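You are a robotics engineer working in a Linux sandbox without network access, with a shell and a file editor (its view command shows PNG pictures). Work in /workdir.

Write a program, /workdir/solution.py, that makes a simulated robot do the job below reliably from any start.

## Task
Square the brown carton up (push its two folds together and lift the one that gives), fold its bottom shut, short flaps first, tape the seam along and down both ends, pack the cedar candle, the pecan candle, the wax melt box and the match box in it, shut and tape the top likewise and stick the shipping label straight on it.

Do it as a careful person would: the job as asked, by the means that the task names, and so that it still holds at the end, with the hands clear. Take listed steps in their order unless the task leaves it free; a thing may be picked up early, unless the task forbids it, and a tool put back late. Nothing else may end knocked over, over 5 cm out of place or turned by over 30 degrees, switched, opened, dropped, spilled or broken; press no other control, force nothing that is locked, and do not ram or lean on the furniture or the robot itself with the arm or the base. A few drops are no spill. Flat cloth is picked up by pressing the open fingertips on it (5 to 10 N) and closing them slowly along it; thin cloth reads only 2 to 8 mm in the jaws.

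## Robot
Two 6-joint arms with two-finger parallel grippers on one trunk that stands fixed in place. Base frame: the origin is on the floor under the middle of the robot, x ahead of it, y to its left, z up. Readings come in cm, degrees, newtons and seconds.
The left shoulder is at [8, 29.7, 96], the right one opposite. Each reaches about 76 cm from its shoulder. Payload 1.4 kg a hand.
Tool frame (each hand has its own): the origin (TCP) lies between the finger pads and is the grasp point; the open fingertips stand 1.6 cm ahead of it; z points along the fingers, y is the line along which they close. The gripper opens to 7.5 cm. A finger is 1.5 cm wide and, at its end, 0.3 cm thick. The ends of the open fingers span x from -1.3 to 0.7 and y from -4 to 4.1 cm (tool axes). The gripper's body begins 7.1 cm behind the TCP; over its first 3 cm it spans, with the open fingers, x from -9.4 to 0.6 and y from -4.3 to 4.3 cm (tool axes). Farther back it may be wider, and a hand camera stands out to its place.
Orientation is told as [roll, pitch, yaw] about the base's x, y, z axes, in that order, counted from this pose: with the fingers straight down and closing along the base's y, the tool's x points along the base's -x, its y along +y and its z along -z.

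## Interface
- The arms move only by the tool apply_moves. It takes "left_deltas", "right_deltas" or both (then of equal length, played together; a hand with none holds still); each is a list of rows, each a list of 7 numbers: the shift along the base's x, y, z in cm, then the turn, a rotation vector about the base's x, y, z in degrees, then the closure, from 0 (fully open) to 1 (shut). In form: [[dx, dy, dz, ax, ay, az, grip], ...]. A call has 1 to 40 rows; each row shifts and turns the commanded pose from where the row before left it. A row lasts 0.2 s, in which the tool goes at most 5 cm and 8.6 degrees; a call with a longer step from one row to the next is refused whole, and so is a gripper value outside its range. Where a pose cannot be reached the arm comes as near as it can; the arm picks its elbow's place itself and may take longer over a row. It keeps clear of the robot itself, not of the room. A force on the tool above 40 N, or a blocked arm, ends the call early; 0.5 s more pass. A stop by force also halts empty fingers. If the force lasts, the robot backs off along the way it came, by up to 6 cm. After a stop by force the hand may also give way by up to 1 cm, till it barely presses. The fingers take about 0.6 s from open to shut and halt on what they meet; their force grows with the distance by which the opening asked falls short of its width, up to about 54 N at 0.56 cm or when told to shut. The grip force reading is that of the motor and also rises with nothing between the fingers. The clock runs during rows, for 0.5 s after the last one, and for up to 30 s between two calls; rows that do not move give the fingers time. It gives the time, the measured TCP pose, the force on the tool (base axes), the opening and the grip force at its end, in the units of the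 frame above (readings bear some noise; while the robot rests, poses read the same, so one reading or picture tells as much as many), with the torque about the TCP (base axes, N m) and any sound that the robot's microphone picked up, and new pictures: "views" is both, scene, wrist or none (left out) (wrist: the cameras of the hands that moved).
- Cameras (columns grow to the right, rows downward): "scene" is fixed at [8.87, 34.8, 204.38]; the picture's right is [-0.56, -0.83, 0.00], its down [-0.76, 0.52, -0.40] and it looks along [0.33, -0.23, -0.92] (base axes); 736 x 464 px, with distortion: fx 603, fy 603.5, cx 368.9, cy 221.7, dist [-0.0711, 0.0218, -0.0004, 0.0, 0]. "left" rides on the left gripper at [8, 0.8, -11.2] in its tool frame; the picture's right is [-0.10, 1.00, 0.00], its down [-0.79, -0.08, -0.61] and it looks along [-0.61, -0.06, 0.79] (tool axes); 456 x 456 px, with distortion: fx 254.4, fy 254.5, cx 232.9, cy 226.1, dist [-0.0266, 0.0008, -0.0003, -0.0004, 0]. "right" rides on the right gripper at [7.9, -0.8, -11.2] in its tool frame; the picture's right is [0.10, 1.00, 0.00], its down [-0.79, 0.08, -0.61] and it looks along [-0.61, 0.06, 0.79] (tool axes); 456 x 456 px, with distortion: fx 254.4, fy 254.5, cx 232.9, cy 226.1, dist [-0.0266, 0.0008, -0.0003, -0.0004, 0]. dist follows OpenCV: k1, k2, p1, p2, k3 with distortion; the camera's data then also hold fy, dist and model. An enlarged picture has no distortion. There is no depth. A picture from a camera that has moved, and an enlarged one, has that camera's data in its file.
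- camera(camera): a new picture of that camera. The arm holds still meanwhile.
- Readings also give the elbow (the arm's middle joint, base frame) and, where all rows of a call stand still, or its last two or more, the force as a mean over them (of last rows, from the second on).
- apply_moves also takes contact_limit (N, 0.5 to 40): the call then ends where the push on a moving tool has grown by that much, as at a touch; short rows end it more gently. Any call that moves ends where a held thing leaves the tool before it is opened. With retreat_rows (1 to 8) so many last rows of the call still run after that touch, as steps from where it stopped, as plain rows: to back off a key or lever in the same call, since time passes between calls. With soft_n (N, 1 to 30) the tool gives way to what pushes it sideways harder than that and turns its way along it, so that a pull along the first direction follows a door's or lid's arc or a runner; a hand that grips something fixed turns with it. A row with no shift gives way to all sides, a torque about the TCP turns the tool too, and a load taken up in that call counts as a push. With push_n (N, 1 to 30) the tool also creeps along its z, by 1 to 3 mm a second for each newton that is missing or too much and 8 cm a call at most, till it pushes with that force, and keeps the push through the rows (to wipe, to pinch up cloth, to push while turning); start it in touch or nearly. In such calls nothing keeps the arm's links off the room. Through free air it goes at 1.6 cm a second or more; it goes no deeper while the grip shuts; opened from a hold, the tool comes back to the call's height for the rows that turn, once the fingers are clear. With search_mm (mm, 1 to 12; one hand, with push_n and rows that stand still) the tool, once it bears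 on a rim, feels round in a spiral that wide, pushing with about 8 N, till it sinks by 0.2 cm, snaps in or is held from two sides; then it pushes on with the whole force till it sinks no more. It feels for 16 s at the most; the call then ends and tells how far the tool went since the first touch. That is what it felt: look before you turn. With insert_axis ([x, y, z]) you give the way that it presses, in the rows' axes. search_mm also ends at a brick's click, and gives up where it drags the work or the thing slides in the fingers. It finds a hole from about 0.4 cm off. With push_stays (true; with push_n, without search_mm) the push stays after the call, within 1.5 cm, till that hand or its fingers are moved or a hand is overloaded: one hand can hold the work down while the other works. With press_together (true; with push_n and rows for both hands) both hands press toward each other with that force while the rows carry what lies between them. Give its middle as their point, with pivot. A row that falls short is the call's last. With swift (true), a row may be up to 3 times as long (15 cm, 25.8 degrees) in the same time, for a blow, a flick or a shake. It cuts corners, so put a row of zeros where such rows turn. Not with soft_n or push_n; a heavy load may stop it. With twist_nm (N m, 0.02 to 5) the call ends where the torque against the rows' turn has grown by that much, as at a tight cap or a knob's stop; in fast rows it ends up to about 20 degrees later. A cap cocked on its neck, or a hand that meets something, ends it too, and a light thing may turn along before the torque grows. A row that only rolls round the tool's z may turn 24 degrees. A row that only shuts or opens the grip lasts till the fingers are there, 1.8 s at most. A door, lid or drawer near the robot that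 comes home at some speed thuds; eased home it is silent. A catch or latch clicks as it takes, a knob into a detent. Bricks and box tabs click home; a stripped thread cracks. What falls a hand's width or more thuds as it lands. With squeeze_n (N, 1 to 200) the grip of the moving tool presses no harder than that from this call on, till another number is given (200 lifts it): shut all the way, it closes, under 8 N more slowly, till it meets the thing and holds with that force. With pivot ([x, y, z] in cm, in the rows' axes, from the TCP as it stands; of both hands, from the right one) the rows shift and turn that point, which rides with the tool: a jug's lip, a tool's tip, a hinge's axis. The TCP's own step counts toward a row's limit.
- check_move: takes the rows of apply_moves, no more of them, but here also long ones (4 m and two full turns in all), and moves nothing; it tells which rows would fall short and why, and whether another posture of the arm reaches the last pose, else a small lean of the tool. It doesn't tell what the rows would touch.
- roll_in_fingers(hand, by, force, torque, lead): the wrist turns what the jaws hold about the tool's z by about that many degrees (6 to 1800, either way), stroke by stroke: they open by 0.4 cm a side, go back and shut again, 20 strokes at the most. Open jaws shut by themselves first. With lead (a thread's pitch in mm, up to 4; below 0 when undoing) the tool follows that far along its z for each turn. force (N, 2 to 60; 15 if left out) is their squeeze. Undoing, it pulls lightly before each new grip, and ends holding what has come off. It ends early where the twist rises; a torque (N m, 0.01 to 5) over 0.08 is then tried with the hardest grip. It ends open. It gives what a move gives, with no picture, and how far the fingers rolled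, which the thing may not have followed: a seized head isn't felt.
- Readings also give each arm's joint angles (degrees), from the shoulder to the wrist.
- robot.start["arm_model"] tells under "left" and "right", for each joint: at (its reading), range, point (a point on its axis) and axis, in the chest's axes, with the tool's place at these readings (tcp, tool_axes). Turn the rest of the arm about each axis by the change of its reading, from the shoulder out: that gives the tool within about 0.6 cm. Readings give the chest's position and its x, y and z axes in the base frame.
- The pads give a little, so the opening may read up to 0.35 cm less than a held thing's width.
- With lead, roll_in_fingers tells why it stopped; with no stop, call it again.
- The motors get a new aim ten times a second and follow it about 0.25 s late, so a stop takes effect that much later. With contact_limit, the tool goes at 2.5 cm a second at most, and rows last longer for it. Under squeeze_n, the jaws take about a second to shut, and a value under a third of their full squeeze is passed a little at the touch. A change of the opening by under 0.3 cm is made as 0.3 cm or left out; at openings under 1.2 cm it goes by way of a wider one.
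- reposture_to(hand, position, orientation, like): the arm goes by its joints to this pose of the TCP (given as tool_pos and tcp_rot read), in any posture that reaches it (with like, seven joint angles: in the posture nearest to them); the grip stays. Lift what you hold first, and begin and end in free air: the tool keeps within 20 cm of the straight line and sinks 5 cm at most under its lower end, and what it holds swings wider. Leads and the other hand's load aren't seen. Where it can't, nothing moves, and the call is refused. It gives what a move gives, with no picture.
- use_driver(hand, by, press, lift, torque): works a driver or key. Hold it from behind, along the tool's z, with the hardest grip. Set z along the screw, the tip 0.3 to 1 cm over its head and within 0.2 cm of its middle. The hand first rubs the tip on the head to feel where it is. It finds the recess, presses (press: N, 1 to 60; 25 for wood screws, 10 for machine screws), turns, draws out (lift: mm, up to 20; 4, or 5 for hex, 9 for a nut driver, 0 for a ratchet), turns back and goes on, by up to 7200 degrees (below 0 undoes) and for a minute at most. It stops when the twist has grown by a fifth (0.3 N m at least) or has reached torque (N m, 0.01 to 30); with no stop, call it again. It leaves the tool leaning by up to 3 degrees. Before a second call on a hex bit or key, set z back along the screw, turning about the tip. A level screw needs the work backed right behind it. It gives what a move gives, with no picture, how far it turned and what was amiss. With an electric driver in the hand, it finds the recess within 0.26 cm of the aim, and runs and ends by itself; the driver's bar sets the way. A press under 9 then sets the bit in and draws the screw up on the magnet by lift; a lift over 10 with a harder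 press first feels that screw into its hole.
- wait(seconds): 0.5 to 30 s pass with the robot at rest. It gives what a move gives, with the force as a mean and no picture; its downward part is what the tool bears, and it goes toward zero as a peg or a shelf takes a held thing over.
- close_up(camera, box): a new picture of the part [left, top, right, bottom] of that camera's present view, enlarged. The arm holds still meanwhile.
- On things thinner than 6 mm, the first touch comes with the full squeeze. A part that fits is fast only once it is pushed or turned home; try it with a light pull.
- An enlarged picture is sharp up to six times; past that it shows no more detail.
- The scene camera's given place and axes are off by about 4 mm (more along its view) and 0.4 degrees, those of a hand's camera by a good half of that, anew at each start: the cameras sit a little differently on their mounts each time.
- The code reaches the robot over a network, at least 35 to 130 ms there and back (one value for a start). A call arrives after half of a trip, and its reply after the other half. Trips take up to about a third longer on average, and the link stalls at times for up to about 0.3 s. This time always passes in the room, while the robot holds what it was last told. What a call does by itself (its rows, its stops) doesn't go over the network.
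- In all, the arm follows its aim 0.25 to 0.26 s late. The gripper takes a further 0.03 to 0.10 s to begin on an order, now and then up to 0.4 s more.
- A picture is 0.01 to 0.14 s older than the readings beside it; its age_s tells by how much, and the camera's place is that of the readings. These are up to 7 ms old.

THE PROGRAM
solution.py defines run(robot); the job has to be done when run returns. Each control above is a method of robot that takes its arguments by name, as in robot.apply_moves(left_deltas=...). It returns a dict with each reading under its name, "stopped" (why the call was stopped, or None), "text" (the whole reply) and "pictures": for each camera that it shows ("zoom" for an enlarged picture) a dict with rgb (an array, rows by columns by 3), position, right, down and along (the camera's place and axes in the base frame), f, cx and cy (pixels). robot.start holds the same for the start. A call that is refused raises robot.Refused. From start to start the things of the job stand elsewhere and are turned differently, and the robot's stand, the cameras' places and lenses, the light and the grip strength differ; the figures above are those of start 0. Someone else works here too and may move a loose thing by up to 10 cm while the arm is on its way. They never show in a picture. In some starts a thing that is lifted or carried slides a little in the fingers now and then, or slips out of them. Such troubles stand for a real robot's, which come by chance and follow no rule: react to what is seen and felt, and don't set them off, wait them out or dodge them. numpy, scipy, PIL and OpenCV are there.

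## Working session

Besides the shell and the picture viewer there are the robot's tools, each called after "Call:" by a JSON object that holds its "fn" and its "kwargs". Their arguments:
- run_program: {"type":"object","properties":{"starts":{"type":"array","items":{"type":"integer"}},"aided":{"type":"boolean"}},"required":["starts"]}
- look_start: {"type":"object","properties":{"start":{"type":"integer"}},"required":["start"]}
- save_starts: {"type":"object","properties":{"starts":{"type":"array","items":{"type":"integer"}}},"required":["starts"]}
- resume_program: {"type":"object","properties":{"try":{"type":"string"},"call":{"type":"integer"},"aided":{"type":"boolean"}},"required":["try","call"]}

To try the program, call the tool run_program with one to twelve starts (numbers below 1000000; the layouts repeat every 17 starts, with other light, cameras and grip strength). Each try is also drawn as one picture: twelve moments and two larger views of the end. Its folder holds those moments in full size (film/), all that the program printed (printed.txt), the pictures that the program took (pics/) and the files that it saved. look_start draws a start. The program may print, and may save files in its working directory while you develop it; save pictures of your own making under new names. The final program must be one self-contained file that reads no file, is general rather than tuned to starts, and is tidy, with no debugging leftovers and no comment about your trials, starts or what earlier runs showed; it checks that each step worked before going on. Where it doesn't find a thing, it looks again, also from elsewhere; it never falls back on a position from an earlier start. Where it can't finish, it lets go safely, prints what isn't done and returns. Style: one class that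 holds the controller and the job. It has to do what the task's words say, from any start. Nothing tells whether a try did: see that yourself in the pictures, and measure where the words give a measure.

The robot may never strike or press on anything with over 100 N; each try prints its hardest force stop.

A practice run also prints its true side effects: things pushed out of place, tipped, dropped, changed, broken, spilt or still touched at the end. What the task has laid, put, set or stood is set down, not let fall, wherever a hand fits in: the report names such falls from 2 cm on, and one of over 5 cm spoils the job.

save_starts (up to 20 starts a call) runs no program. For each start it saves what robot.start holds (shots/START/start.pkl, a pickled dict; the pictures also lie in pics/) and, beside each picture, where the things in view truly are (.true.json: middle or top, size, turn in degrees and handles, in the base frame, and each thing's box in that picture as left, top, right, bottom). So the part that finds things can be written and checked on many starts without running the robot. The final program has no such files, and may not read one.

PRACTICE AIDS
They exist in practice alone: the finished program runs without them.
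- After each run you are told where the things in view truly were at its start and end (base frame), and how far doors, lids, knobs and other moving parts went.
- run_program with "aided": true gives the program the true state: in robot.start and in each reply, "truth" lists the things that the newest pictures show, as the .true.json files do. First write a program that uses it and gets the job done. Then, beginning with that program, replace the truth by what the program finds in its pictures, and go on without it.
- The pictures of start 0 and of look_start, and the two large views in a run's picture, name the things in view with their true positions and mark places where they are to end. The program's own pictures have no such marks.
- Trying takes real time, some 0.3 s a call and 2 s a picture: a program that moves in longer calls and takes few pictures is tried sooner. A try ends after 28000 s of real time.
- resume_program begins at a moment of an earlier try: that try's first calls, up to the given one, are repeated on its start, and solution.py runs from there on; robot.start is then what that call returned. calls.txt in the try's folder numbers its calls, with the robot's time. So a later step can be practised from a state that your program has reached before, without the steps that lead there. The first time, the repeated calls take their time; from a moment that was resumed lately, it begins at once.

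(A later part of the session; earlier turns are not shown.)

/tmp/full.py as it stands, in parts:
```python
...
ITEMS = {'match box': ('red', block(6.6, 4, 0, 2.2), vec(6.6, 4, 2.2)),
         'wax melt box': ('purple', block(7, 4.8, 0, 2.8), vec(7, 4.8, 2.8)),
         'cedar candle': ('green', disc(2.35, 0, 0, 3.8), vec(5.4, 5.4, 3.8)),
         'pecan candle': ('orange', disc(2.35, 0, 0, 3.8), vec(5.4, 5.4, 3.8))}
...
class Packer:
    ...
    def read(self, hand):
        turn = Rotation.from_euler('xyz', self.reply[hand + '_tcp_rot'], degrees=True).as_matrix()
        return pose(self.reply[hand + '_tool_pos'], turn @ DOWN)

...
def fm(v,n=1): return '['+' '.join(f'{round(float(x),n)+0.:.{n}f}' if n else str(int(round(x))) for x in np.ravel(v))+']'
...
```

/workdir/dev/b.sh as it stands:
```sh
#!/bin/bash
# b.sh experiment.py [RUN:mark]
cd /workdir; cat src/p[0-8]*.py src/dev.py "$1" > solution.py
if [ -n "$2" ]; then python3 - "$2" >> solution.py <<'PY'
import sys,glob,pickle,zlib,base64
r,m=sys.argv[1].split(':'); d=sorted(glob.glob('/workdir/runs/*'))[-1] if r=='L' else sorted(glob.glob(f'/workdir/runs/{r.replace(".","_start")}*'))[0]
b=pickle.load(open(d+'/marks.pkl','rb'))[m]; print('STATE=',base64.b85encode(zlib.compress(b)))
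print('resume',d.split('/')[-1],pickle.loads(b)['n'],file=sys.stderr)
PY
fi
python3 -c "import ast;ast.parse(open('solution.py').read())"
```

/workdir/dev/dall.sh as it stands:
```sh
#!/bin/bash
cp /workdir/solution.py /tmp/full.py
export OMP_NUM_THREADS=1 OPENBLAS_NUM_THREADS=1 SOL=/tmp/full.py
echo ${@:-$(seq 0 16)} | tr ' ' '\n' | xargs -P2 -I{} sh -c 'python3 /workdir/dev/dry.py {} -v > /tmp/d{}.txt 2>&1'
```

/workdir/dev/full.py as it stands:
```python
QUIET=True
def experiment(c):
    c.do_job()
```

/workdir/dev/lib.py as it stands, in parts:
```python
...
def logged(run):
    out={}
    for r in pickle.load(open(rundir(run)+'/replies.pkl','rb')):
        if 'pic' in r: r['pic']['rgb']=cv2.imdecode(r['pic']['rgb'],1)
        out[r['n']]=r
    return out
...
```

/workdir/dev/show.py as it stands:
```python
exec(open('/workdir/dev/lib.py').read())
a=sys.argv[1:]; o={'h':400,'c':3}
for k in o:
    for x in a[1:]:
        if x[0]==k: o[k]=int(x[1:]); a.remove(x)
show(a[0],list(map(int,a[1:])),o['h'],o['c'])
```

```bash
cd /workdir; cat src/p1_ctl.py; cat src/p8_job.py
```

```text
class Packer:
    """The controller of the two arms, and the job."""

    def __init__(self, robot):
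        self.robot = robot
        self.reply = robot.start
        self.errors = {hand: 0 * ARM_ERRORS for hand in SIDE}
        self.scene, self.scene_fix = robot.start['pictures']['scene'], np.eye(4)
        self.aim = {hand: self.read(hand) for hand in SIDE}
        self.sent, self.unsure = dict(self.aim), set()
        self.lenses = {hand: moved_picture(robot.start['pictures'][hand], inverse(self.read(hand))) for hand in SIDE}
        self.weight = {hand: NO_WEIGHT for hand in SIDE}
        self.closure = {hand: 0. for hand in SIDE}
        self.load = {hand: NO_LOAD for hand in SIDE}
        self.world = {'robot': (pose((5.5, 0, 75.3)), vec(13.5, 42.5, 15)),
                      'mast': (pose((-4, 0, 150)), vec(7, 7, 62)),
                      **{hand + ' shoulder': (pose(arm_base(hand) + X), vec(5, 5, 4.5)) for hand in SIDE},
                      'table': (pose((70, 0, TABLE - 20)), vec(50, 120, 20))}
        self.carton, self.folds, self.angle, self.card = None, {}, FLAT, CARD_TINT
        self.items, self.packed, self.strips = {}, {}, set()
        self.packing = self.gun = self.gun_home = self.label = self.label_hold = None
        self.held = self.grip = self.lost_at = None
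        self.setbacks, self.random = 0, np.random.default_rng(0)

    # ---- readings

    def call(self, name, **arguments):
        reply = getattr(self.robot, name)(**arguments)
        if 'left_tool_pos' in reply:
            self.reply = reply
        return reply

    def read(self, hand):
        turn = Rotation.from_euler('xyz', self.reply[hand + '_tcp_rot'], degrees=True).as_matrix()
        return pose(self.reply[hand + '_tool_pos'], turn @ DOWN)

    def measured(self, hand):
        return true_pose(hand, self.read(hand), self.errors[hand])

    def joints(self, hand, M, give=0.):
        errors = self.errors[hand]
        return solve_joints(hand, M)[0], solve_joints(hand, inverse(base_error(hand, errors)) @ M, errors[:6], give)[1]

    def lag(self, hand, point=FINGERTIP):
        """How far this point of the tool has come to rest short of its aim."""
        return apply(self.aim[hand], point) - apply(self.measured(hand), point)

    def tip(self, hand):
        return apply(self.measured(hand), FINGERTIP)

    def gap(self, hand):
        return self.reply[hand + '_finger_gap']

    def force(self, hand):
        return np.array(self.reply[hand + '_wrist_force'], float)

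    def place_carton(self, K, folds=None, angle=None):
        """Notes the carton's pose, and such of its flaps' angles and its walls' angle as have changed."""
        self.carton, self.folds, self.angle = K, {**self.folds, **(folds or {})}, angle or self.angle
        self.world.update(carton_plates(K, self.folds, self.angle))

    def place_item(self, name, M):
        self.items[name], self.world['item ' + name] = M, (M, ITEMS[name][2] / 2)

    # ---- moving

    def bearing(self, hand, M):
        """The command that brings the hand to M, given the arm's errors and the weight of what it holds."""
        weight, centre = self.weight[hand]
        return read_pose(hand, loaded(hand, M, weight * Z, apply(M, centre)) if weight else M, self.errors[hand])

    def follow(self, paths, gaps=None, step=2.5, turn=6., hold=1, **options):
        """Takes the hands through their waypoints in step with each other. False if the robot stopped short."""
        for hand, gap in (gaps or {}).items():
            self.closure[hand] = float(np.clip(1 - gap / 7.5, 0, 1))
        paths = {hand: [self.aim[hand], *paths.get(hand, [self.aim[hand]])] for hand in {**paths, **(gaps or {})}}
        rows = in_step(paths, step, turn)
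        self.aim.update({hand: poses[-1] for hand, poses in rows.items()})
        rows = {hand: [self.sent[hand]] + [self.bearing(hand, M) for M in poses[1:]] for hand, poses in rows.items()}
        rows = in_step(rows, min(1.5 * step, 4.9), min(1.5 * turn, 8.5))
        rows = {hand: poses + poses[-1:] * hold for hand, poses in rows.items()}
        for first in range(0, max(map(len, rows.values())) - 1, 40):
            part = {hand: poses[first:first + 41] for hand, poses in rows.items()}
            deltas = {hand + '_deltas': [np.r_[B[:3, 3] - A[:3, 3], rotvec(B[:3, :3] @ A[:3, :3].T),
                                               self.closure[hand]].tolist() for A, B in zip(poses, poses[1:])]
                      for hand, poses in part.items()}
            reply = self.call('apply_moves', **deltas, **options)
            short = {key.split()[0]: int(re.search(r'\d+', text).group()) for key, text in reply.items() if 'out of reach' in key}
            for hand in SIDE if reply['stopped'] else part:
                self.sent[hand] = self.read(hand) if reply['stopped'] else part[hand][min(short.values(), default=-1) - (hand in short)]
                if reply['stopped'] or short:
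                    self.aim[hand] = self.measured(hand)
                    self.unsure.add(hand)
            self.check_hold()
            if reply['stopped'] or short:
                return False
        return True

    def settle(self, hand):
        """After a call that ended early the commanded pose is known only roughly: sets it anew, in free air."""
        if hand in self.unsure:
            M = self.sent[hand]
            turn = Rotation.from_matrix(M[:3, :3] @ DOWN).as_euler('xyz', degrees=True)
            with contextlib.suppress(self.robot.Refused):
                if not self.call('reposture_to', hand=hand, position=M[:3, 3].tolist(), orientation=turn.tolist())['stopped']:
                    self.unsure.remove(hand)
        return True

    def check_hold(self):
        name = self.held
        if name and self.gap('left') < (ITEMS[name][2][1] if name in ITEMS else HANDLE_WIDTH) - 1.2 and not self.dry:
            self.let_go()
            self.lost_at = np.r_[self.tip('left')[:2], TRAY]
            raise RuntimeError(f'the {name} slipped out of the fingers')

    def let_go(self):
        self.held, self.load['left'], self.weight['left'] = None, NO_LOAD, NO_WEIGHT

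    def move(self, hand, *poses, gap=None, **options):
        return self.follow({hand: poses or [self.aim[hand]]}, None if gap is None else {hand: gap}, **options)

    def reach(self, hand, M, step=1.):
        """Takes the hand to M, leading it by what it trails."""
        self.move(hand, shifted(M, self.lag(hand).clip(-.8, .8)), step=step)
        for _ in range(2):
            off = apply(M, FINGERTIP) - self.tip(hand)
            if np.linalg.norm(off) > .2:
                self.move(hand, shifted(self.aim[hand], off.clip(-.7, .7)), step=step)

    def balls(self, hand, q, gap=None):
        gap = self.gap(hand) if gap is None else gap
        return arm_balls(hand, q, np.vstack([hand_balls(hand, gap), self.load[hand]]))

    def clearances(self, hand, q, gap=None, skip=()):
        """For each of these joint angles: how near the arm comes to each known thing, and to the other arm."""
        balls = self.balls(hand, q, gap)
        near = [box_gap(balls, box) for name, box in self.world.items() if not name.startswith(tuple(skip))]
        if 'arm' not in skip:
            other = OTHER[hand]
            near.append(arm_gap(balls, self.balls(other, solve_joints(other, self.aim[other])[0])))
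        return np.stack(near, -1)

    def clear_of(self, points, skip=('table', 'carton')):
        """How near these points, or balls, come to the other things."""
        balls = np.c_[points, 0 * points[:, 0]][:, :4]
        return min(box_gap(balls, box) for name, box in self.world.items() if not name.startswith(skip))

    def room(self, hand, poses, gap=None, skip=('arm',)):
        """The least room along a path in cm, where four degrees from a joint's limit count as one."""
        q, margin = self.joints(hand, densified(poses))
        leap = np.abs(np.diff(q, axis=0)).max(initial=0)
        return min(margin.min() / 4, margin.min() - 3, (60 - leap) / 4, self.clearances(hand, q, gap, skip).min())

    def rooms(self, hand, paths, gap, skip=(), touched=None, give=0):
        """For many paths of equal length: the least room along each, and the arm's balls at each of their poses.

        Touched lists a box for each pose, which only the fingers may meet. Give: degrees that the wrist needs to press.
        """
        q, margin = self.joints(hand, np.asarray(paths), give)
        balls = self.balls(hand, q, gap)
        room = np.minimum(margin.min(1), 70 - np.abs(np.diff(q, axis=1)).max((1, 2), initial=0)) / 4
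        room = np.minimum(room, self.joints(hand, np.asarray(paths))[1].min(1) - 3)
        live = room > -2
        for name, box in self.world.items():
            if not name.startswith(tuple(skip)):
                room[live] = np.minimum(room[live], box_gap(balls[live], box).min(1, initial=9))
        for k, box in enumerate(touched or ()):
            room[live] = np.minimum(room[live], .8 + box_gap(balls[live, k, TIP_BALLS:], box))
        return room, balls

    def way_out(self, hand, M, gap, skip=()):
        """The pose in free air to which a short straight way leads from M, away from all that is near."""
        ways = np.array([*(unit(vec(*v)) for v in itertools.product((-1, 0, 1), (-1, 0, 1), (0, 1)) if any(v)), -M[:3, 2]])
        lengths = np.array([0, .7, 1.5, 2.5, 4, 6, 8.5])
        poses = np.array([[shifted(M, way * length) for length in lengths] for way in ways])
        q, margin = self.joints(hand, poses)
        near = np.minimum(self.clearances(hand, q, gap, skip), FREE_AIR)
        loss = (np.minimum(near[:, :1], 1.5) - near).clip(0).max(-1) + (min(3, margin[0, 0]) - margin).clip(0)
        score = near.min(-1) - 3 * np.maximum.accumulate(loss, axis=1) - .06 * lengths
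        return poses[np.unravel_index(score.argmax(), score.shape)]

    def plan(self, hand, first, last, gap, skip, detour):
        """Tool poses that lead from the first to the last clear of everything, by way of random waypoints if need be."""
        ends = solve_joints(hand, np.array([first, last]))[0]
        tight, weight = self.clearances(hand, ends, gap, skip), vec(3, 3, 2, 1.3, 1.3, .8)
        leg = lambda a, b: np.linspace(a, b, 2 + int(np.linalg.norm((b - a) * weight) / 6))[1:]

        def free(q):
            gone = np.linalg.norm((q[:, None] - ends) * weight, axis=-1)
            return (self.clearances(hand, q, gap, skip) >= np.minimum(wanted, (tight - .3 + .02 * gone[..., None]).min(1))).all(-1)

        for wanted, count in ((3, 60), (2.5, 150), (1.5, 300), (1, 500)):
            vias = ends[0] + (ends[1] - ends[0]) * self.random.uniform(-.2, 1.2, (count, 1)).clip(0, 1)
            vias += self.random.normal(size=(count, 6)) * self.random.uniform(10, 60, (count, 1)) / weight
            vias = vias.clip(JOINT_LOW + 8, JOINT_HIGH - 8)
            nodes, sound = np.vstack([ends, vias[free(vias)]]), set()
            cost = np.linalg.norm((nodes[:, None] - nodes) * weight, axis=-1) ** (1 if wanted == 3 else 2)
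            cost[0, 1] *= not detour
            for _ in range(count):
                before, route = dijkstra(cost, indices=0, return_predecessors=True)[1], [1]
                if before[1] < 0:
                    break
                while route[0]:
                    route.insert(0, before[route[0]])
                legs = {(a, b): leg(nodes[a], nodes[b]) for a, b in zip(route, route[1:])}
                for (a, b), q in legs.items():
                    if (a, b) in sound or (free(q[::5]).all() and free(q).all()):
                        sound.add((a, b))
                    else:
                        cost[a, b] = cost[b, a] = 0
                if sound >= set(legs):
                    return list(arm_frames(hand, np.vstack(list(legs.values())))[0])
        raise RuntimeError(f'no free way for the {hand} hand')

    def travel(self, hand, goal, gap=None, skip=()):
        """Takes the hand out into free air, through it, and in to the goal."""
        if self.joints(hand, goal)[1] < 0:
            raise RuntimeError(f'the {hand} hand cannot reach its next place')
        widest = max(self.gap(hand), gap or 0)
        for detour in range(3):
            first, last = self.way_out(hand, self.aim[hand], self.gap(hand), skip), self.way_out(hand, goal, widest, skip)
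            way, kept = self.plan(hand, first, last, widest, skip, detour), [first]
            for here, after in zip(way, way[1:]):
                if steps_between(kept[-1], after, 4, 8) > 1:
                    kept.append(here)
            if ((np.allclose(first, self.aim[hand]) or self.move(hand, first, step=1.5, hold=0)) and self.settle(hand)
                    and self.move(hand, *kept[1:], last, gap=gap, step=4, turn=8)
                    and (np.allclose(last, goal) or self.move(hand, goal, step=1.5))):
                return
        raise RuntimeError(f'the {hand} hand is held up on its way')

    def park(self, hand, target=None):
        """Takes the hand out of the other one's way, to where the arm hides little of the target from the scene camera."""
        target = vec(45, 0, TABLE + 5) if target is None else target
        places = [(swing, out, z) for swing in (20, 40, 60, 80, 100) for out, z in ((22, 101), (30, 104))]
        poses = np.array([pose(arm_base(hand) * (1, 1, 0) + rot(Z, SIDE[hand] * swing) @ (out, 0, z), leaning(SIDE[hand] * swing, 20))
                          for swing, out, z in places])
        points = grid(pose(target), np.linspace(-15, 15, 7), np.linspace(-20, 20, 9))
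        hides = [hidden(self.scene['position'], points, balls + (0, 0, 0, 1)).mean()
                 for balls in self.balls(hand, solve_joints(hand, poses)[0])]
        goal = poses[np.argmin(np.array(hides) + np.linspace(0, .06, len(poses)))]
        if np.linalg.norm(self.aim[hand][:3, 3] - goal[:3, 3]) > 2:
            self.travel(hand, goal)

    # ---- labelling

    def label_spot(self):
        """Where the label goes: lengthwise on the carton's top, a little beside the seam."""
        return seam_frame(self.carton, 1) @ pose((0, LABEL_ASIDE, .1))

    def take_label(self):
        """Pinches the end of the label that juts out of the feeder, and lifts it off. Style: the fingers' dip, roll and turn."""
        def pinch(style, along=0., up=0.):
            return label_end(self.label @ pose((along, 0, up)), style[0]) @ label_grip(*style[1:])

        def room(style):
            taking = self.room('right', [pinch(style, -2, 3), pinch(style, -1.2), pinch(style), pinch(style, 3, 13)], 3.5, ('arm', 'feeder'))
            laying = self.room('right', [label_end(self.label_spot(), LABEL_DIP, a) @ label_grip(*style[1:]) for a in (50, 5)], 0, ('arm', 'carton'))
            return min(1.2, taking, laying) - ((style[0] - 20) / 28) ** 3 - .05 * style[1] - .005 * abs(style[2])

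        styles = list(itertools.product(range(25, 56, 5), (1, -1), (-50, -35, -20, 0, 20, 35, 50)))
        style, before = self.best(styles, room, 'take the label'), self.label
        self.travel('right', pinch(style, -2, 3), gap=3.5)
        if not self.see_label(self.picture('scene', box_corners(before, (18, 18, 1)))):
            self.seek('right', self.see_label, [before[:3, 3]] * 2, 'label', 36)
            self.travel('right', pinch(style, -2, 3), gap=3.5)
        if steps_between(before, self.label, 1.5, 8) > 1:
            raise RuntimeError('the label has been moved')
        self.move('right', pinch(style, -1.2 - 1.5 * cos(2 * style[0]).clip(0), 2))
        self.reach('right', pinch(style, -1.2 - 1.5 * cos(2 * style[0]).clip(0)))
        self.reach('right', pinch(style))
        self.note_('round', hs=['right'], p=self.label[:3, 3])
        for gap in (2, 0):
            self.move('right', shifted(self.aim['right'], (1 - cos(style[0])) * Z), gap=gap, step=.3, hold=3, squeeze_n=200)
            self.note_('shut', hs=['right'], p=self.label[:3, 3])
        self.move('right', pinch(style, 0, 3), pinch(style, 1.5, 7), pinch(style, 3, 13), step=.8)
        self.label_hold = style[1:]
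        self.load['right'] = moved_balls(inverse(label_grip(*style[1:])), np.insert(hanging_label(LABEL_DROOP + 10), 3, 1, axis=1))

    def see_label_held(self):
        """Sees how the label hangs from the fingers. Gives the hand's pose in the frame of its pinched end."""
        M, picture = self.measured('right'), self.picture('scene', box_corners(pose(self.tip('right')), (14, 14, 6)))
        shape = lambda p: apply(M @ inverse(label_grip(*self.label_hold, p[:3])), hanging_label(LABEL_DROOP + p[3]))
        fits = [fit_outline(picture, outline, shape, vec(.6, .6, 8, 8)) for outline in blobs(picture, 'white')]
        fits = [p[:3] for p, misfit in sorted(fits, key=lambda fit: fit[1]) if misfit < .2 and np.abs(p[:2]).max() < 3]
        face = np.concatenate(np.linspace(*np.split(shape(np.zeros(4)), 2), 12)[1:-1])
        white = seen_at(picture, colour_masks(picture, 'white')[0].astype(np.uint8), face).mean()
        self.log_('held', 100 * white, fits[0] if fits else [])
        if not fits and white < .3:
            self.label_hold, self.load['right'] = None, NO_LOAD
            raise RuntimeError('the label is not in the hand')
        return label_grip(*self.label_hold, *fits[:1])

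    def dabbing_pose(self, style, along, aside, height, push=0.):
        """The left hand's command for its shut fingertips over the label. Style: their roll, and their lean along and across it."""
        spot = self.label_spot()
        M = spot @ tip_pose(vec(along, aside, height), rot(Y, style[1]) @ rot(X, -style[2]) @ rot(Z, style[0]) @ DOWN)
        return loaded('left', M, -push * Z) if push else M

    def dabbing_style(self, alongs, asides):
        room = lambda style: self.room('left', [self.dabbing_pose(style, x, y, 0) for x in alongs for y in asides], 0, ['carton'])
        return self.best(list(itertools.product(range(0, 360, 45), (0, 15, 30), (0, 15, 30))),
                         lambda style: min(4, room(style)) - .02 * sum(style[1:]), 'press the label on')

    def lay_label(self):
        """Sets the label's far end on the carton, swings it down, and pins it while the right fingers slide out from under it."""
        if self.label_hold is None:
            self.stand_carton(self.work_place(1), 5)
            self.park('left', self.carton[:3, 3])
            self.take_label()
        for _ in self.till_still():
            self.travel('right', shifted(label_end(self.label_spot(), LABEL_DIP, 45), 4 * Z) @ label_grip(*self.label_hold))
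        grip = self.see_label_held()
        laying = lambda raised, *step: label_end(self.label_spot() @ pose(step), LABEL_DIP, raised) @ grip
        for raised, up in (45, 2), (43, 0), (30, 0), (17, 0), (6, 0):
            self.reach('right', laying(raised, 0, 0, up), .5)
        self.label_hold, self.load['right'] = None, NO_LOAD
        try:
            style = self.dabbing_style([3.5], [0])
            self.travel('left', self.dabbing_pose(style, 3.5, 0, 2.5), gap=0)
            self.move('left', self.dabbing_pose(style, 3.5, 0, 0), self.dabbing_pose(style, 3.5, 0, 0, DAB), step=.7)
        except RuntimeError as trouble:
            print(f'The label is let go unpinned: {trouble}.')
        self.note_('pinned')
        self.move('right', shifted(self.aim['right'], .4 * Z), gap=1.5, hold=3)
        self.move('right', laying(6, -4, 0, .5), step=.4)
        self.note_('out')
        self.move('left', self.measured('left'), shifted(self.measured('left'), 3 * Z), step=1)

    def press_label(self):
        """Dabs the label down all over, and sees that it lies flat and straight."""
        self.park('right', self.carton[:3, 3])
        style = self.dabbing_style((-5, 5), (-2.4, 2.4))
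        for lane, aside in enumerate((0, 2.4, -2.4)):
            alongs = np.linspace(4.8, -4.8, 7) * (-1) ** lane
            for _ in self.till_still():
                self.travel('left', self.dabbing_pose(style, alongs[0], aside, 3), gap=0)
            dabs = [self.dabbing_pose(style, along, aside, *stage) for along in alongs
                    for stage in ((2, 0), (2, 0), (0, 0), (0, DAB), (0, DAB), (0, 0), (2, 0))]
            self.move('left', *(shifted(M, self.lag('left') * (.5, .5, 0)) for M in dabs), step=1.2)
        self.park('left', self.carton[:3, 3])
        self.carton_moved()
        spot = self.label_spot()
        M = self.spot_label(self.picture('scene', box_corners(spot, (14, 12, 1))), spot, 4)
        self.log_('label lies', [] if M is None else inverse(spot) @ M, 0)
        if (M is None or abs(wrap(heading(M[:, 0]) - heading(spot[:, 0]), 180)) > 6) and not self.dry:
            raise RuntimeError('the label does not lie straight on the carton')

    # ---- the job

    def clear_hands(self):
        for hand in sorted(SIDE, key=lambda hand: -self.tip(hand)[2]):
            self.park(hand, None if self.carton is None else self.carton[:3, 3])

    def recover(self):
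        """Stops pressing, puts down what the left hand holds, takes the hands away and looks at the carton."""
        self.aim = {hand: self.measured(hand) for hand in SIDE}
        self.follow({hand: [self.aim[hand]] for hand in SIDE}, step=1)
        if self.held:
            self.park('right', self.carton[:3, 3])
        if self.held in ITEMS:
            self.put_on_tray(self.held, self.items[self.held])
        elif self.held:
            self.lay_gun(self.gun)
        self.clear_hands()
        if self.carton is not None:
            self.see_tumbled(self.carton)

    def attempt(self, what, step, *arguments):
        """Whether the step went through."""
        try:
            step(*arguments)
        except Exception as trouble:
            self.trouble_(trouble)
            print(f'Could not {what}: {trouble}.')
            return False
        return True

    def do_job(self):
        steps = [('find the carton', self.get_bearings), ('find the other things', self.survey),
                 ('square the carton up', self.square_up),
                 ('fold the bottom shut', self.fold_shut, -1), ('tape the bottom', self.tape_shut, -1),
                 *((f'pack the {name}', self.pack, name) for name in ITEMS),
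                 ('fold the top shut', self.fold_shut, 1), ('tape the top', self.tape_shut, 1),
                 ('put the tape gun back', self.put_gun_back),
                 ('lay the label on', self.lay_label), ('press the label on', self.press_label)]
        for done, step in enumerate(steps):
            if self.skip_(done): continue
            for self.setbacks in range(ATTEMPTS):
                if self.attempt(*step):
                    break
                self.attempt('clear the hands', self.recover)
            else:
                self.attempt('put the tape gun back', self.put_gun_back)
                print('Not done:', ', '.join(what for what, *_ in steps[done:]))
                return
            self.done_(done)
        print('The carton is packed, taped and labelled.')
```

```bash
cd /workdir; dev/b.sh dev/full.py; nproc; (dev/dall.sh > /dev/null 2>&1 &) ; grep -a -n "@s8" -A60 runs/085_start146/log.txt | cut -c1-330 | head -75
```

```text
2
92:@s8=547 t1051 <slid: [0.0 0.0 1.9]0 7.9> #557 saw q0.94/1  err[0.0 0.4 0.1]0,-0 | rb90
93-#568 saw q0.94/1  err[0.0 0.4 0.1]0,-0 | K[43.2 -1.9 81.2]
94-#569 mat[5.5 2.4]-18=[5.7 2.6 -3.4]t0 wax[-2.0 4.4]0=[-1.9 4.9 -3.2]t4 ced[1.8 -4.9]0=[2.0 -4.6 -2.7]t6 pec[-2.4 -1.8]0=[-2.5 -1.4 -2.7]t6
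95-
96-@s9=569 t1096 <work on the carton: [45.0 -1.0 81.3]36 2.5> <hold: [0.0 0.0 2.0]0 2.0> <pinch: [32 60 60 40 0 0] > #574 saw q0.95/1  err[0.0 0.4 0.0]0,-0 | bb90 lb90 K[43.2 -1.8 81.2]
97-<skew: [] 1.5> #584 saw q0.89/1  err[-0.1 0.4 0.1]0,-0 | K[45.4 -1.2 81.2] x39
98-<fold left left: [-4 150 5 20 0] 0.6 0.6> #587 saw q0.87/1  err[0.0 0.4 0.1]0,-1 | fb90
99-<flap: [53 26] 5.5 5.2> #596 saw q0.85/1 lt53 err[-0.1 0.4 0.0]0,-1 | bb90 lt53
100-<crease left: [4 7 -25 180] 0.9 -75.7> #600 saw q0.88/1 lt53 err[0.0 0.4 0.0]0,-0 | 
101-#607 saw q0.88/1  err[0.0 0.4 0.0]0,-0 | lt84 K[44.8 -1.5 81.2] x38
102-<fold right right: [0 0 5 12 0] 0.5 1.1> #611 saw q0.89/1  err[-0.1 0.4 0.0]0,0 | rb90
103-<flap: [48 2] 4.9 4.7> #620 saw q0.89/1 rt48 err[-0.1 0.4 0.0]0,0 | rt50 K[44.3 -1.9 81.2]
104-<crease right: [4 0 0 180] 1.1 1.4> #626 saw q0.81/2 rt48 err[-0.1 0.3 0.0]0,1 | 
105-#634 saw q0.79/2  err[-0.1 0.3 0.0]0,1 | rt83
106-<fold front right: [-6 300 5 5 0] 0.0 0.2> #638 saw q0.85/1  err[-0.1 0.4 0.1]0,-0 | 
107-<flap: [48 17] 4.9 4.3> #647 saw q0.91/1 ft48 err[0.0 0.4 0.0]0,-0 | bb90 ft47 lt87 rt86 K[44.0 -2.4 81.2] x39
108-<fold back left: [6 60 5 5 0] -0.1 -0.3> #652 saw q0.94/1 ft48 err[-0.1 0.4 0.1]0,-0 | 
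109-<flap: [47 -7] 5.9 4.7> #661 saw q0.97/1 ft48 bt47 err[-0.1 0.4 0.0]0,-1 | bt47 fb90 rt87
110-
111-@s10=661 t1294 <work on the carton: [45.0 -1.0 81.3]36 2.5> <gun: [42.7 52.3 78.9]-35 10.1> <hold: [4] 4.0> #673 saw q0.82/2 ft48 bt47 err[-0.1 0.4 0.1]0,0 | 
112-<hold: [4] 4.0> #678 saw q0.88/1  err[-0.1 0.4 0.1]0,0 | bb90 bt90 ft90 lt90 rt90 K[43.9 -2.4 81.2]
113-<grip: [0 8 -1] 8.5>   #682 NOTE heard rip
114-  #683 NOTE heard rip
115-  #684 NOTE heard rip
116-<: [] 0.5 0.0>   #689 NOTE heard rip
117-  #690 NOTE heard rip
118-  #691 NOTE heard snap, rip
119-  #692 NOTE heard rip
120-  #693 NOTE heard snap
121-#700 saw q0.84/1  err[-0.1 0.4 0.1]0,-0 | lb90 K[44.0 -2.4 81.2]
122-<tape: [] 1.0> <hold: [50] 0.1> #704 saw q0.84/1  err[-0.1 0.4 0.1]0,-0 | fb90 rb90 K[43.9 -2.4 81.2]
123-<hold: [50] 0.1> #708 saw q0.83/1  err[-0.1 0.4 0.1]0,-0 | 
124-<grip: [-1 3 -1] 8.4>   #713 NOTE heard rip
125-  #718 NOTE heard snap, rip
126-  #720 NOTE heard rip
127-  #723 NOTE heard snap, rip
128-  #724 NOTE heard rip
129-  #725 NOTE heard rip
130-  #726 NOTE heard rip
131-<: [] 0.5 -0.1>   #731 NOTE heard rip
132-  #732 NOTE heard rip
133-  #733 NOTE heard snap, rip, rip
134-  #734 NOTE heard snap
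135-<hold: [53] -0.1> 
136-attempt>tape_shut>lay_strip>hold_flaps>holding
137-
138-@e3=738 t1456 Could not tape the top: no room to hold the flaps down.
139-<grip: [0 -1 0] 9.0> #750 saw q0.84/1  err[-0.1 0.4 0.1]0,-0 | K[44.0 -2.4 81.2]
140-<work on the carton: [45.0 -1.0 81.3]36 2.5> <hold: [0.0 0.0 2.0]0 2.0> <pinch: [32 60 60 40 0 0] > #754 saw q0.85/1  err[-0.1 0.4 0.1]0,-0 | lb90 rb90 K[43.9 -2.4 81.2]
141-<skew: [] -0.2> #764 saw q0.82/1  err[-0.1 0.4 0.1]-0,-0 | bb90 K[45.1 -1.4 81.2] x37
142-<gun: [42.1 52.5 78.9]-34 10.2> <hold: [8] 2.4> #775 saw q0.80/1  err[-0.1 0.4 0.1]0,-0 | fb90 rb90
143-<hold: [8] 2.4> #779 saw q0.81/1  err[-0.1 0.4 0.1]0,-0 | K[45.1 -1.5 81.2] x36
144-<grip: [1 3 -1] 8.3>   #785 NOTE heard rip
145-  #786 NOTE heard snap, rip
146-  #787 NOTE heard rip
147-  #790 NOTE heard rip
148-  #792 NOTE heard rip
149-<: [] 0.5 0.0>   #795 NOTE heard rip
150-  #796 NOTE heard rip, rip
151-  #797 NOTE heard rip, rip
152-  #798 NOTE heard rip
```

```bash
cd /workdir; grep -n "ITEMS = " -A22 src/p0_vis.py | cut -c1-200; grep -n "def item_grip" -A75 src/p0_vis.py | cut -c1-200
```

```text
273:ITEMS = {'match box': ('red', block(6.6, 4, 0, 2.2), vec(6.6, 4, 2.2)),
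274-         'wax melt box': ('purple', block(7, 4.8, 0, 2.8), vec(7, 4.8, 2.8)),
275-         'cedar candle': ('green', disc(2.35, 0, 0, 3.8), vec(5.4, 5.4, 3.8)),
276-         'pecan candle': ('orange', disc(2.35, 0, 0, 3.8), vec(5.4, 5.4, 3.8))}
277-# Where the goods go in the carton, clear of the short flaps' sweep: x and y as they are set down, and how far they are
278-# then pushed along y. The hand has room in the carton while its fingertips are no farther out along x than FARTHEST_OUT.
279-BERTHS = {'match box': (4.5, .3, 3.3), 'wax melt box': (-2.5, .3, 4.55),
280-          'cedar candle': (2.15, -2.8, -1.75), 'pecan candle': (-2.25, -1.2, 0)}
281-FARTHEST_OUT = 2.5
282-GUN_RED = [(pose(HANDLE), vec(6.5, 1.05, 1.05))] + [(pose(HUB) @ spun(a), HUB_RADIUS * vec(.988, .197, .002)) for a in np.arange(8) * 22.5]
283-CARRY_GRIP, WORK_GRIP = gun_grip(12, -3.5, -1), gun_grip(10, -1.5, 1)
284-
285-
286-def top_of(picture, name, floor, half):
287-    """The place on a floor of these half sizes where the picture looks most like the thing's top, and how much (up to 1)."""
288-    colour, _, size = ITEMS[name]
289-    xs, ys, steps = (np.arange(-reach, reach + .01, .125) for reach in (*half, 4.5))
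290-    likeness = seen_at(picture, colour_likeness(picture, colour), grid(floor, xs, ys, size[2]))
291-    found = []
292-    for yaw in [0] if 'candle' in name else range(-90, 90, 3):
293-        local = grid(spun(-yaw), steps, steps)[..., :2]
294-        if 'candle' in name:
295-            coloured, plain = (np.abs(np.linalg.norm(local, axis=-1) - radius) < .13 for radius in (2.05, 2.57))
305:def item_grip(name, yaw, tilt, side=0.):
306-    """The tool's pose in the frame of the thing that it holds; off its middle if its berth is farther out than the hand gets."""
307-    back, height = max(abs(BERTHS[name][0]) - FARTHEST_OUT, 0), max(ITEMS[name][2][2] / 2 - 1.8, -.3)
308-    return spun(yaw) @ spun(side, 0) @ tip_pose(vec(.2 - back, 0, height), rot(X, 180) @ rot(Y, tilt))
309-
310-
311-def item_balls(name):
312-    half = ITEMS[name][2] / 2
313-    rim = disc(half[0] - .7, 0, 0, 0)[::3] if 'candle' in name else block(*(2 * half[:2] - 1.2), 0, 0)[::2]
314-    return np.array([(x, y, z, .7) for x, y, _ in rim for z in (.7 - half[2], half[2] - .7)])
315-
316-
317-def tilt_inside(out):
318-    """The hand's tilt away from its camera that keeps it midway between the short flaps, so far out from the middle."""
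319-    return 6 + 3 * min(out, FARTHEST_OUT)
320-
321-
322-def lean_inside(name, y):
323-    """The hand's lean to its side that keeps the wrist midway between the long flaps while the fingers are at y."""
324-    return np.sign(BERTHS[name][0]) * np.degrees(np.arcsin((y - 2.9) / 19))
325-
326-
327-def fingers_inside(name, x, y, height):
328-    """The tool's pose in the carton's frame, turned as for this thing's berth, with the fingertips over the floor there."""
329-    side = np.sign(BERTHS[name][0])
330-    return (pose((x, y, FLOOR + height)) @ spun(180 * (side < 0)) @ spun(lean_inside(name, y), 0)
331-            @ tip_pose(np.zeros(3), rot(X, 180) @ rot(Y, tilt_inside(side * x))))
332-
333-
334-def berth(name, grip):
335-    """The tool's pose in the carton's frame as the thing, held with this grip, meets the floor at its berth."""
336-    x, y, *_ = BERTHS[name]
337-    hand = fingers_inside(name, x, y, 0)
338-    balls = moved_balls(hand @ inverse(grip), item_balls(name))
339-    return shifted(hand, np.r_[(x, y) - balls[:, :2].mean(0), FLOOR - (balls[:, 2] - balls[:, 3]).min()])
340-
341-
342-def pushed_side(name, M):
343-    """Where a finger meets the thing, which lies at M in the carton, in order to push it on; and how far it has yet to go."""
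344-    x, y, far = BERTHS[name]
345-    way, half = np.sign(far), ITEMS[name][2][1] / 2
346-    at = np.sign(x) * np.clip(np.sign(x) * M[0, 3] + .3, 1.8, max(FARTHEST_OUT + .6, np.sign(x) * M[0, 3] - 2.2))
347-    side = M[1, 3] + ((at - M[0, 3]) * M[1, 0] - way * half) / max(M[0, 0], .6)
348-    return at, side, way * (y + far - way * half - side)
349-
350-
351-def tape_share(picture, frame, xs):
352-    """At which share of those places along the frame's x that the picture shows there is tape on both sides of the line."""
353-    points = grid(frame, xs, vec(-5.5, -4.5, 4.5, 5.5, -.7, .7))
354-    colours = seen_at(picture, tint(picture, 1.5), points)[..., :2]
355-    visible = shown(picture, points)
356-    if not visible[:, :4].any() or not visible[:, 4:].all(1).any():
357-        return 0.
358-    card = np.median(colours[:, :4][visible[:, :4]], axis=0)
359-    return (np.linalg.norm(colours[:, 4:] - card, axis=-1).min(1) > .13)[visible[:, 4:].all(1)].mean()
360-
361-
362-def quarters(K):
363-    """By how many quarter turns the carton is tumbled: 0 with its top up, 1 on its front wall, 2 with its bottom up."""
364-    return round(heading((K[2, 2], K[2, 1])) / 90) % 4
365-
366-
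```

```bash
cd /workdir; awk '/@s5=/,/@s6=/' runs/085_start146/log.txt | cut -c1-260; python3 - <<'E'
exec(open('dev/lib.py').read())
L=logged('085.146')
print([n for n in L if 'pic' in L[n] and 325<n<425])
for n in range(328,380):
    r=L[n]
    if 'left_tool_pos' in r: print(n,r['call'][:5],fm(r['left_tool_pos']),r['left_finger_gap'],end=' | ')
    if r.get('truth'):
        t=[t for t in r['truth'] if t['name']=='match box']
        if t and 'pic' in r: print('\n   T',n,t[0]['centre'],t[0].get('yaw'),t[0].get('tilt'))
E
```

```text
@s5=300 t613 <work on the carton: [45.0 -4.0 81.3]36 2.4> <pack the carton: [45.0 -3.0 81.3]50 1.7> <hold: [0.0 4.0 2.1]-1 2.0> <pinch: [40 60 60 40 15 15] > #305 saw q0.89/1  err[-0.1 0.4 0.0]0,1 | 
<skew: [] -0.3> #315 saw q0.88/1  err[0.0 0.4 0.0]0,-0 | K[45.0 -2.2 83.6] x49
<hold: [0.0 -2.8 3.0]-1 2.0> <pinch: [32 45 45 40 15 15] > #319 saw q0.86/1  err[0.0 0.5 0.0]0,-0 | fb90
<skew: [] 5.6> #329 saw q0.91/1  err[-0.1 0.5 0.0]0,-1 | K[45.1 -3.7 81.2]
<turn the match box: [59.5 29.8 77.5]-120 0.5> 
attempt>pack

@e1=377 t755 Could not pack the match box: the match box does not go into the carton.
#380 saw q0.93/1  err[-0.1 0.5 0.1]0,-1 | 
  #403 STOP in row 5 (left hand): the held thing left the tool; the commanded pose is now 

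attempt>pack>take_item>move>follow>check_hold

@e2=403 t799 Could not pack the match box: the match box slipped out of the fingers.
#408 saw q0.93/1  err[-0.1 0.5 0.1]0,-1 | 
  #417 STOP in row 4 (left hand): the held thing left the tool; the commanded pose is now 
<slid: [0.2 0.0 1.1]-3 4.6> #424 saw q0.82/2  err[0.0 0.5 0.1]0,-0 | bb90 lb90 K[45.0 -3.7 81.2]
#434 saw q0.81/2  err[0.1 0.5 0.1]-0,0 | x50
#435 mat[4.6 0.0]-3=[4.5 0.0 -3.4]t0
#438 saw q0.82/2  err[0.0 0.4 0.1]-1,-1 | fb90
#451 saw q0.86/2  err[0.1 0.4 0.1]1,0 | K[43.8 -2.2 81.2] x57
#452 mat[5.0 1.9]-12=[4.9 1.9 -3.4]t0

@s6=452 t876 <turn the wax melt box: [50.7 23.9 77.8]90 1.1> <slid: [0.5 0.0 1.4]0 7.3> #476 saw q0.94/1  err[0.0 0.4 0.1]0,-0 | rb90
[329, 332, 348, 356, 358, 364, 371, 380, 382, 389, 397, 408, 410, 412, 421, 423, 424]
328 apply [56.6 6.0 87.2] 0.0 | 
   T 329 [60.7, 29.4, 77.5] 171.0 0
330 apply [56.6 6.0 87.2] 0.0 | 331 apply [58.7 29.4 86.9] 5.92 | 
   T 332 [60.7, 29.4, 77.5] 171.0 0
333 apply [60.9 29.2 83.0] 5.92 | 334 apply [62.3 29.2 79.6] 5.92 | 335 apply [62.5 29.3 79.6] 5.92 | 336 apply [62.1 29.4 79.0] 5.89 | 337 apply [62.1 29.6 79.0] 3.89 | 338 apply [61.7 29.3 85.3] 3.89 | 339 apply [60.6 29.8 85.8] 3.89 | 340 apply [60.8 29.8 84.6] 3.89 | 341 apply [60.8 29.9 79.6] 3.89 | 342 apply [60.4 29.9 78.8] 3.89 | 343 apply [60.7 29.8 79.7] 3.89 | 344 apply [60.9 29.7 78.9] 3.89 | 345 apply [60.9 29.7 78.8] 4.9 | 346 apply [58.9 27.8 83.9] 4.9 | 347 apply [56.5 24.9 87.5] 5.89 | 
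   T 348 [59.6, 29.3, 77.5] -121.0 0
349 apply [58.0 26.7 83.3] 5.89 | 350 apply [58.8 27.4 80.4] 5.89 | 351 apply [59.1 27.4 80.3] 5.89 | 352 apply [59.4 27.6 80.3] 5.89 | 353 apply [59.9 27.8 80.7] 0.93 | 354 apply [55.9 26.5 87.3] 7.51 | 355 apply [56.8 25.8 88.6] 6.0 | 
   T 356 [62.7, 27.4, 77.5] -113.0 0
357 apply [59.5 23.3 88.8] 6.0 | 
   T 358 [62.7, 27.4, 77.5] -113.0 0
359 apply [61.1 24.0 83.5] 6.0 | 360 apply [61.9 25.0 79.7] 6.0 | 361 apply [61.9 25.0 79.6] 4.9 | 362 apply [59.4 23.6 86.7] 7.51 | 363 apply [59.6 23.6 87.7] 6.0 | 
   T 364 [62.7, 27.4, 77.5] -113.0 0
365 apply [60.9 24.1 83.1] 6.0 | 366 apply [62.0 24.8 79.5] 6.0 | 367 apply [62.0 25.0 79.5] 6.0 | 368 apply [62.0 25.0 79.5] 4.9 | 369 apply [59.5 23.6 86.6] 7.51 | 370 apply [60.5 23.1 88.5] 6.15 | 
   T 371 [62.7, 27.4, 77.5] -113.0 0
372 apply [61.9 23.7 83.1] 5.83 | 373 apply [62.6 24.7 79.8] 5.83 | 374 apply [62.3 24.9 79.2] 5.83 | 375 apply [62.3 24.9 79.2] 5.83 | 376 apply [62.2 24.9 79.2] 4.99 | 377 apply [60.7 22.9 86.9] 7.51 | 378 apply [60.5 22.8 86.4] 7.51 | 379 apply [26.9 37.5 101.5] 7.51 | 
```

```bash
cd /workdir; python3 dev/show.py 085.146 332 348 356 364 371 397 h380 c3; python3 - <<'E'
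exec(open('dev/lib.py').read())
L=logged('085.146')
for n in list(range(346,364))+list(range(380,420)):
    r=L[n]
    if 'left_tool_pos' in r: print(n,fm(r['left_tool_pos']),fm(r['left_tcp_rot'],0),r['left_finger_gap'],r['left_finger_force'],fm(r['left_wrist_force'],0))
    if r.get('truth') and 'pic' in r:
        print('   T',n,*[(t['name'][:3],t['centre'],t.get('yaw'),t.get('tilt')) for t in r['truth'] if t['name'] in ITEMS or 'tray' in t['name']])
E
```

```text
346 [58.9 27.8 83.9] [-2 -20 58] 4.9 0.1 [-1 0 -2]
347 [56.5 24.9 87.5] [12 13 -120] 5.89 0.0 [3 -1 0]
   T 348 ('ced', [59.3, 21.5, 78.3], 171.0, 0) ('pec', [51.6, 30.6, 78.3], 171.0, 0) ('wax', [50.3, 22.7, 77.8], 171.0, 0) ('mat', [59.6, 29.3, 77.5], -121.0, 0) ('ord', [55.4, 26.1, 76.6], 171.0, 0)
349 [58.0 26.7 83.3] [13 14 -120] 5.89 0.1 [0 0 0]
350 [58.8 27.4 80.4] [14 14 -119] 5.89 0.0 [-2 0 2]
351 [59.1 27.4 80.3] [15 15 -119] 5.89 0.1 [-1 0 5]
352 [59.4 27.6 80.3] [17 16 -118] 5.89 0.2 [1 0 6]
353 [59.9 27.8 80.7] [18 18 -118] 0.93 9.0 [1 -1 7]
354 [55.9 26.5 87.3] [11 14 -121] 7.51 0.0 [0 0 -2]
355 [56.8 25.8 88.6] [9 13 -121] 6.0 0.1 [0 0 0]
   T 356 ('ced', [59.9, 21.5, 78.3], 173.0, 0) ('pec', [50.6, 31.0, 78.3], 156.0, 0) ('wax', [50.9, 22.3, 77.8], 170.0, 0) ('mat', [62.7, 27.4, 77.5], -113.0, 0) ('ord', [56.2, 25.6, 76.6], 170.0, 0)
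357 [59.5 23.3 88.8] [13 12 -113] 6.0 0.0 [-2 1 0]
   T 358 ('ced', [59.9, 21.5, 78.3], 173.0, 0) ('pec', [50.6, 31.0, 78.3], 156.0, 0) ('wax', [50.9, 22.3, 77.8], 170.0, 0) ('mat', [62.7, 27.4, 77.5], -113.0, 0) ('ord', [56.2, 25.6, 76.6], 170.0, 0)
359 [61.1 24.0 83.5] [14 13 -112] 6.0 0.0 [1 -2 1]
360 [61.9 25.0 79.7] [14 13 -112] 6.0 0.1 [2 0 1]
361 [61.9 25.0 79.6] [14 13 -113] 4.9 14.3 [-2 1 0]
362 [59.4 23.6 86.7] [11 12 -113] 7.51 0.1 [0 0 -1]
363 [59.6 23.6 87.7] [12 12 -113] 6.0 0.0 [3 -1 0]
   T 380 ('ced', [60.1, 21.4, 78.3], 172.0, 0) ('pec', [50.9, 31.0, 78.3], 156.0, 0) ('wax', [51.1, 22.3, 77.8], 169.0, 0) ('mat', [62.9, 27.4, 77.5], -113.0, 0) ('ord', [56.4, 25.6, 76.6], 169.0, 0)
381 [60.4 23.1 88.5] [9 12 -113] 6.0 0.0 [-5 2 -1]
   T 382 ('ced', [60.1, 21.4, 78.3], 172.0, 0) ('pec', [50.9, 31.0, 78.3], 156.0, 0) ('wax', [51.1, 22.3, 77.8], 169.0, 0) ('mat', [62.9, 27.4, 77.5], -113.0, 0) ('ord', [56.4, 25.6, 76.6], 169.0, 0)
383 [62.1 23.5 83.3] [10 13 -113] 6.0 0.2 [0 -1 1]
384 [62.8 24.9 79.8] [9 13 -114] 6.0 0.0 [-1 0 1]
385 [62.7 24.9 79.4] [9 13 -114] 6.0 0.1 [4 -1 0]
386 [62.6 24.9 79.2] [9 13 -114] 4.99 10.7 [0 0 0]
387 [60.8 23.1 86.6] [6 12 -115] 7.51 0.1 [0 0 -1]
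388 [60.9 22.6 87.5] [8 13 -115] 6.0 0.0 [8 -3 1]
   T 389 ('ced', [60.3, 21.3, 78.3], 172.0, 0) ('pec', [51.2, 30.9, 78.3], 156.0, 0) ('wax', [51.4, 22.2, 77.8], 169.0, 0) ('mat', [63.2, 27.2, 77.5], -114.0, 0) ('ord', [56.7, 25.5, 76.6], 169.0, 0)
390 [62.5 23.9 83.3] [9 13 -114] 6.0 0.1 [-1 0 0]
391 [63.2 24.8 79.7] [9 13 -114] 6.0 0.1 [-1 -1 0]
392 [63.0 24.9 79.1] [9 13 -114] 6.0 0.1 [1 -2 2]
393 [63.0 24.9 79.1] [9 13 -114] 6.0 0.1 [-1 0 0]
394 [63.0 25.0 79.1] [9 13 -114] 4.99 10.0 [1 0 2]
395 [60.9 23.4 86.8] [6 13 -114] 7.48 0.2 [0 -1 0]
396 [60.6 23.5 87.8] [12 13 -113] 6.32 0.0 [-2 0 0]
   T 397 ('ced', [60.6, 21.3, 78.3], 171.0, 0) ('pec', [51.7, 31.0, 78.3], 156.0, 0) ('wax', [51.5, 22.4, 77.8], 169.0, 0) ('mat', [63.5, 27.3, 77.5], -115.0, 0) ('ord', [57.1, 25.5, 76.6], 168.0, 0)
398 [61.8 24.1 83.5] [14 13 -114] 6.0 0.1 [1 -1 1]
399 [62.4 24.8 79.4] [13 13 -114] 6.0 0.1 [-5 1 2]
400 [62.6 25.0 79.3] [13 13 -114] 6.0 0.2 [-4 0 0]
401 [62.8 25.0 79.7] [13 13 -114] 6.0 0.1 [-4 1 1]
402 [62.8 24.9 79.7] [13 13 -114] 4.81 12.8 [-1 1 0]
403 [62.2 25.0 82.4] [11 13 -114] 2.58 0.0 [-2 0 0]
404 [62.2 24.9 82.3] [11 13 -114] 1.07 0.0 [-1 0 -1]
405 [62.0 26.6 83.0] [10 13 -114] 0.0 16.0 [4 -2 0]
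406 [62.1 26.7 83.0] [10 13 -114] 0.0 16.2 [3 -1 -1]
407 [27.4 37.7 101.7] [0 -24 16] 0.0 15.2 [2 0 1]
   T 408 ('ced', [60.2, 21.3, 78.3], 171.0, 0) ('pec', [51.7, 31.0, 78.3], 156.0, 0) ('wax', [51.5, 22.4, 77.8], 169.0, 0) ('mat', [63.0, 27.5, 77.5], -118.0, 0) ('ord', [57.1, 25.5, 76.6], 168.0, 0)
409 [57.6 21.9 96.8] [19 2 -84] 0.0 15.9 [2 -1 2]
   T 410 ('ced', [60.2, 21.3, 78.3], 171.0, 0) ('pec', [51.7, 31.0, 78.3], 156.0, 0) ('wax', [51.5, 22.4, 77.8], 169.0, 0) ('mat', [63.0, 27.5, 77.5], -118.0, 0) ('ord', [57.1, 25.5, 76.6], 168.0, 0)
411 [60.3 23.2 87.2] [11 12 -118] 5.86 0.0 [-4 1 -1]
   T 412 ('ced', [60.2, 21.3, 78.3], 171.0, 0) ('pec', [51.7, 31.0, 78.3], 156.0, 0) ('wax', [51.5, 22.4, 77.8], 169.0, 0) ('mat', [63.0, 27.5, 77.5], -118.0, 0) ('ord', [57.1, 25.5, 76.6], 168.0, 0)
413 [61.6 24.7 83.2] [13 13 -116] 5.86 0.0 [1 0 1]
414 [62.0 25.3 80.0] [13 13 -116] 5.86 0.1 [0 -1 1]
415 [62.0 25.4 79.7] [13 14 -116] 5.86 0.1 [-4 1 2]
416 [62.3 25.5 79.7] [14 14 -116] 4.44 13.2 [-1 0 3]
417 [61.2 25.6 80.9] [10 13 -117] 4.0 14.4 [0 0 -1]
418 [60.9 28.4 82.5] [9 13 -117] 4.0 14.1 [-3 0 -1]
419 [61.0 28.4 82.7] [9 13 -117] 4.0 13.7 [4 -2 0]
```

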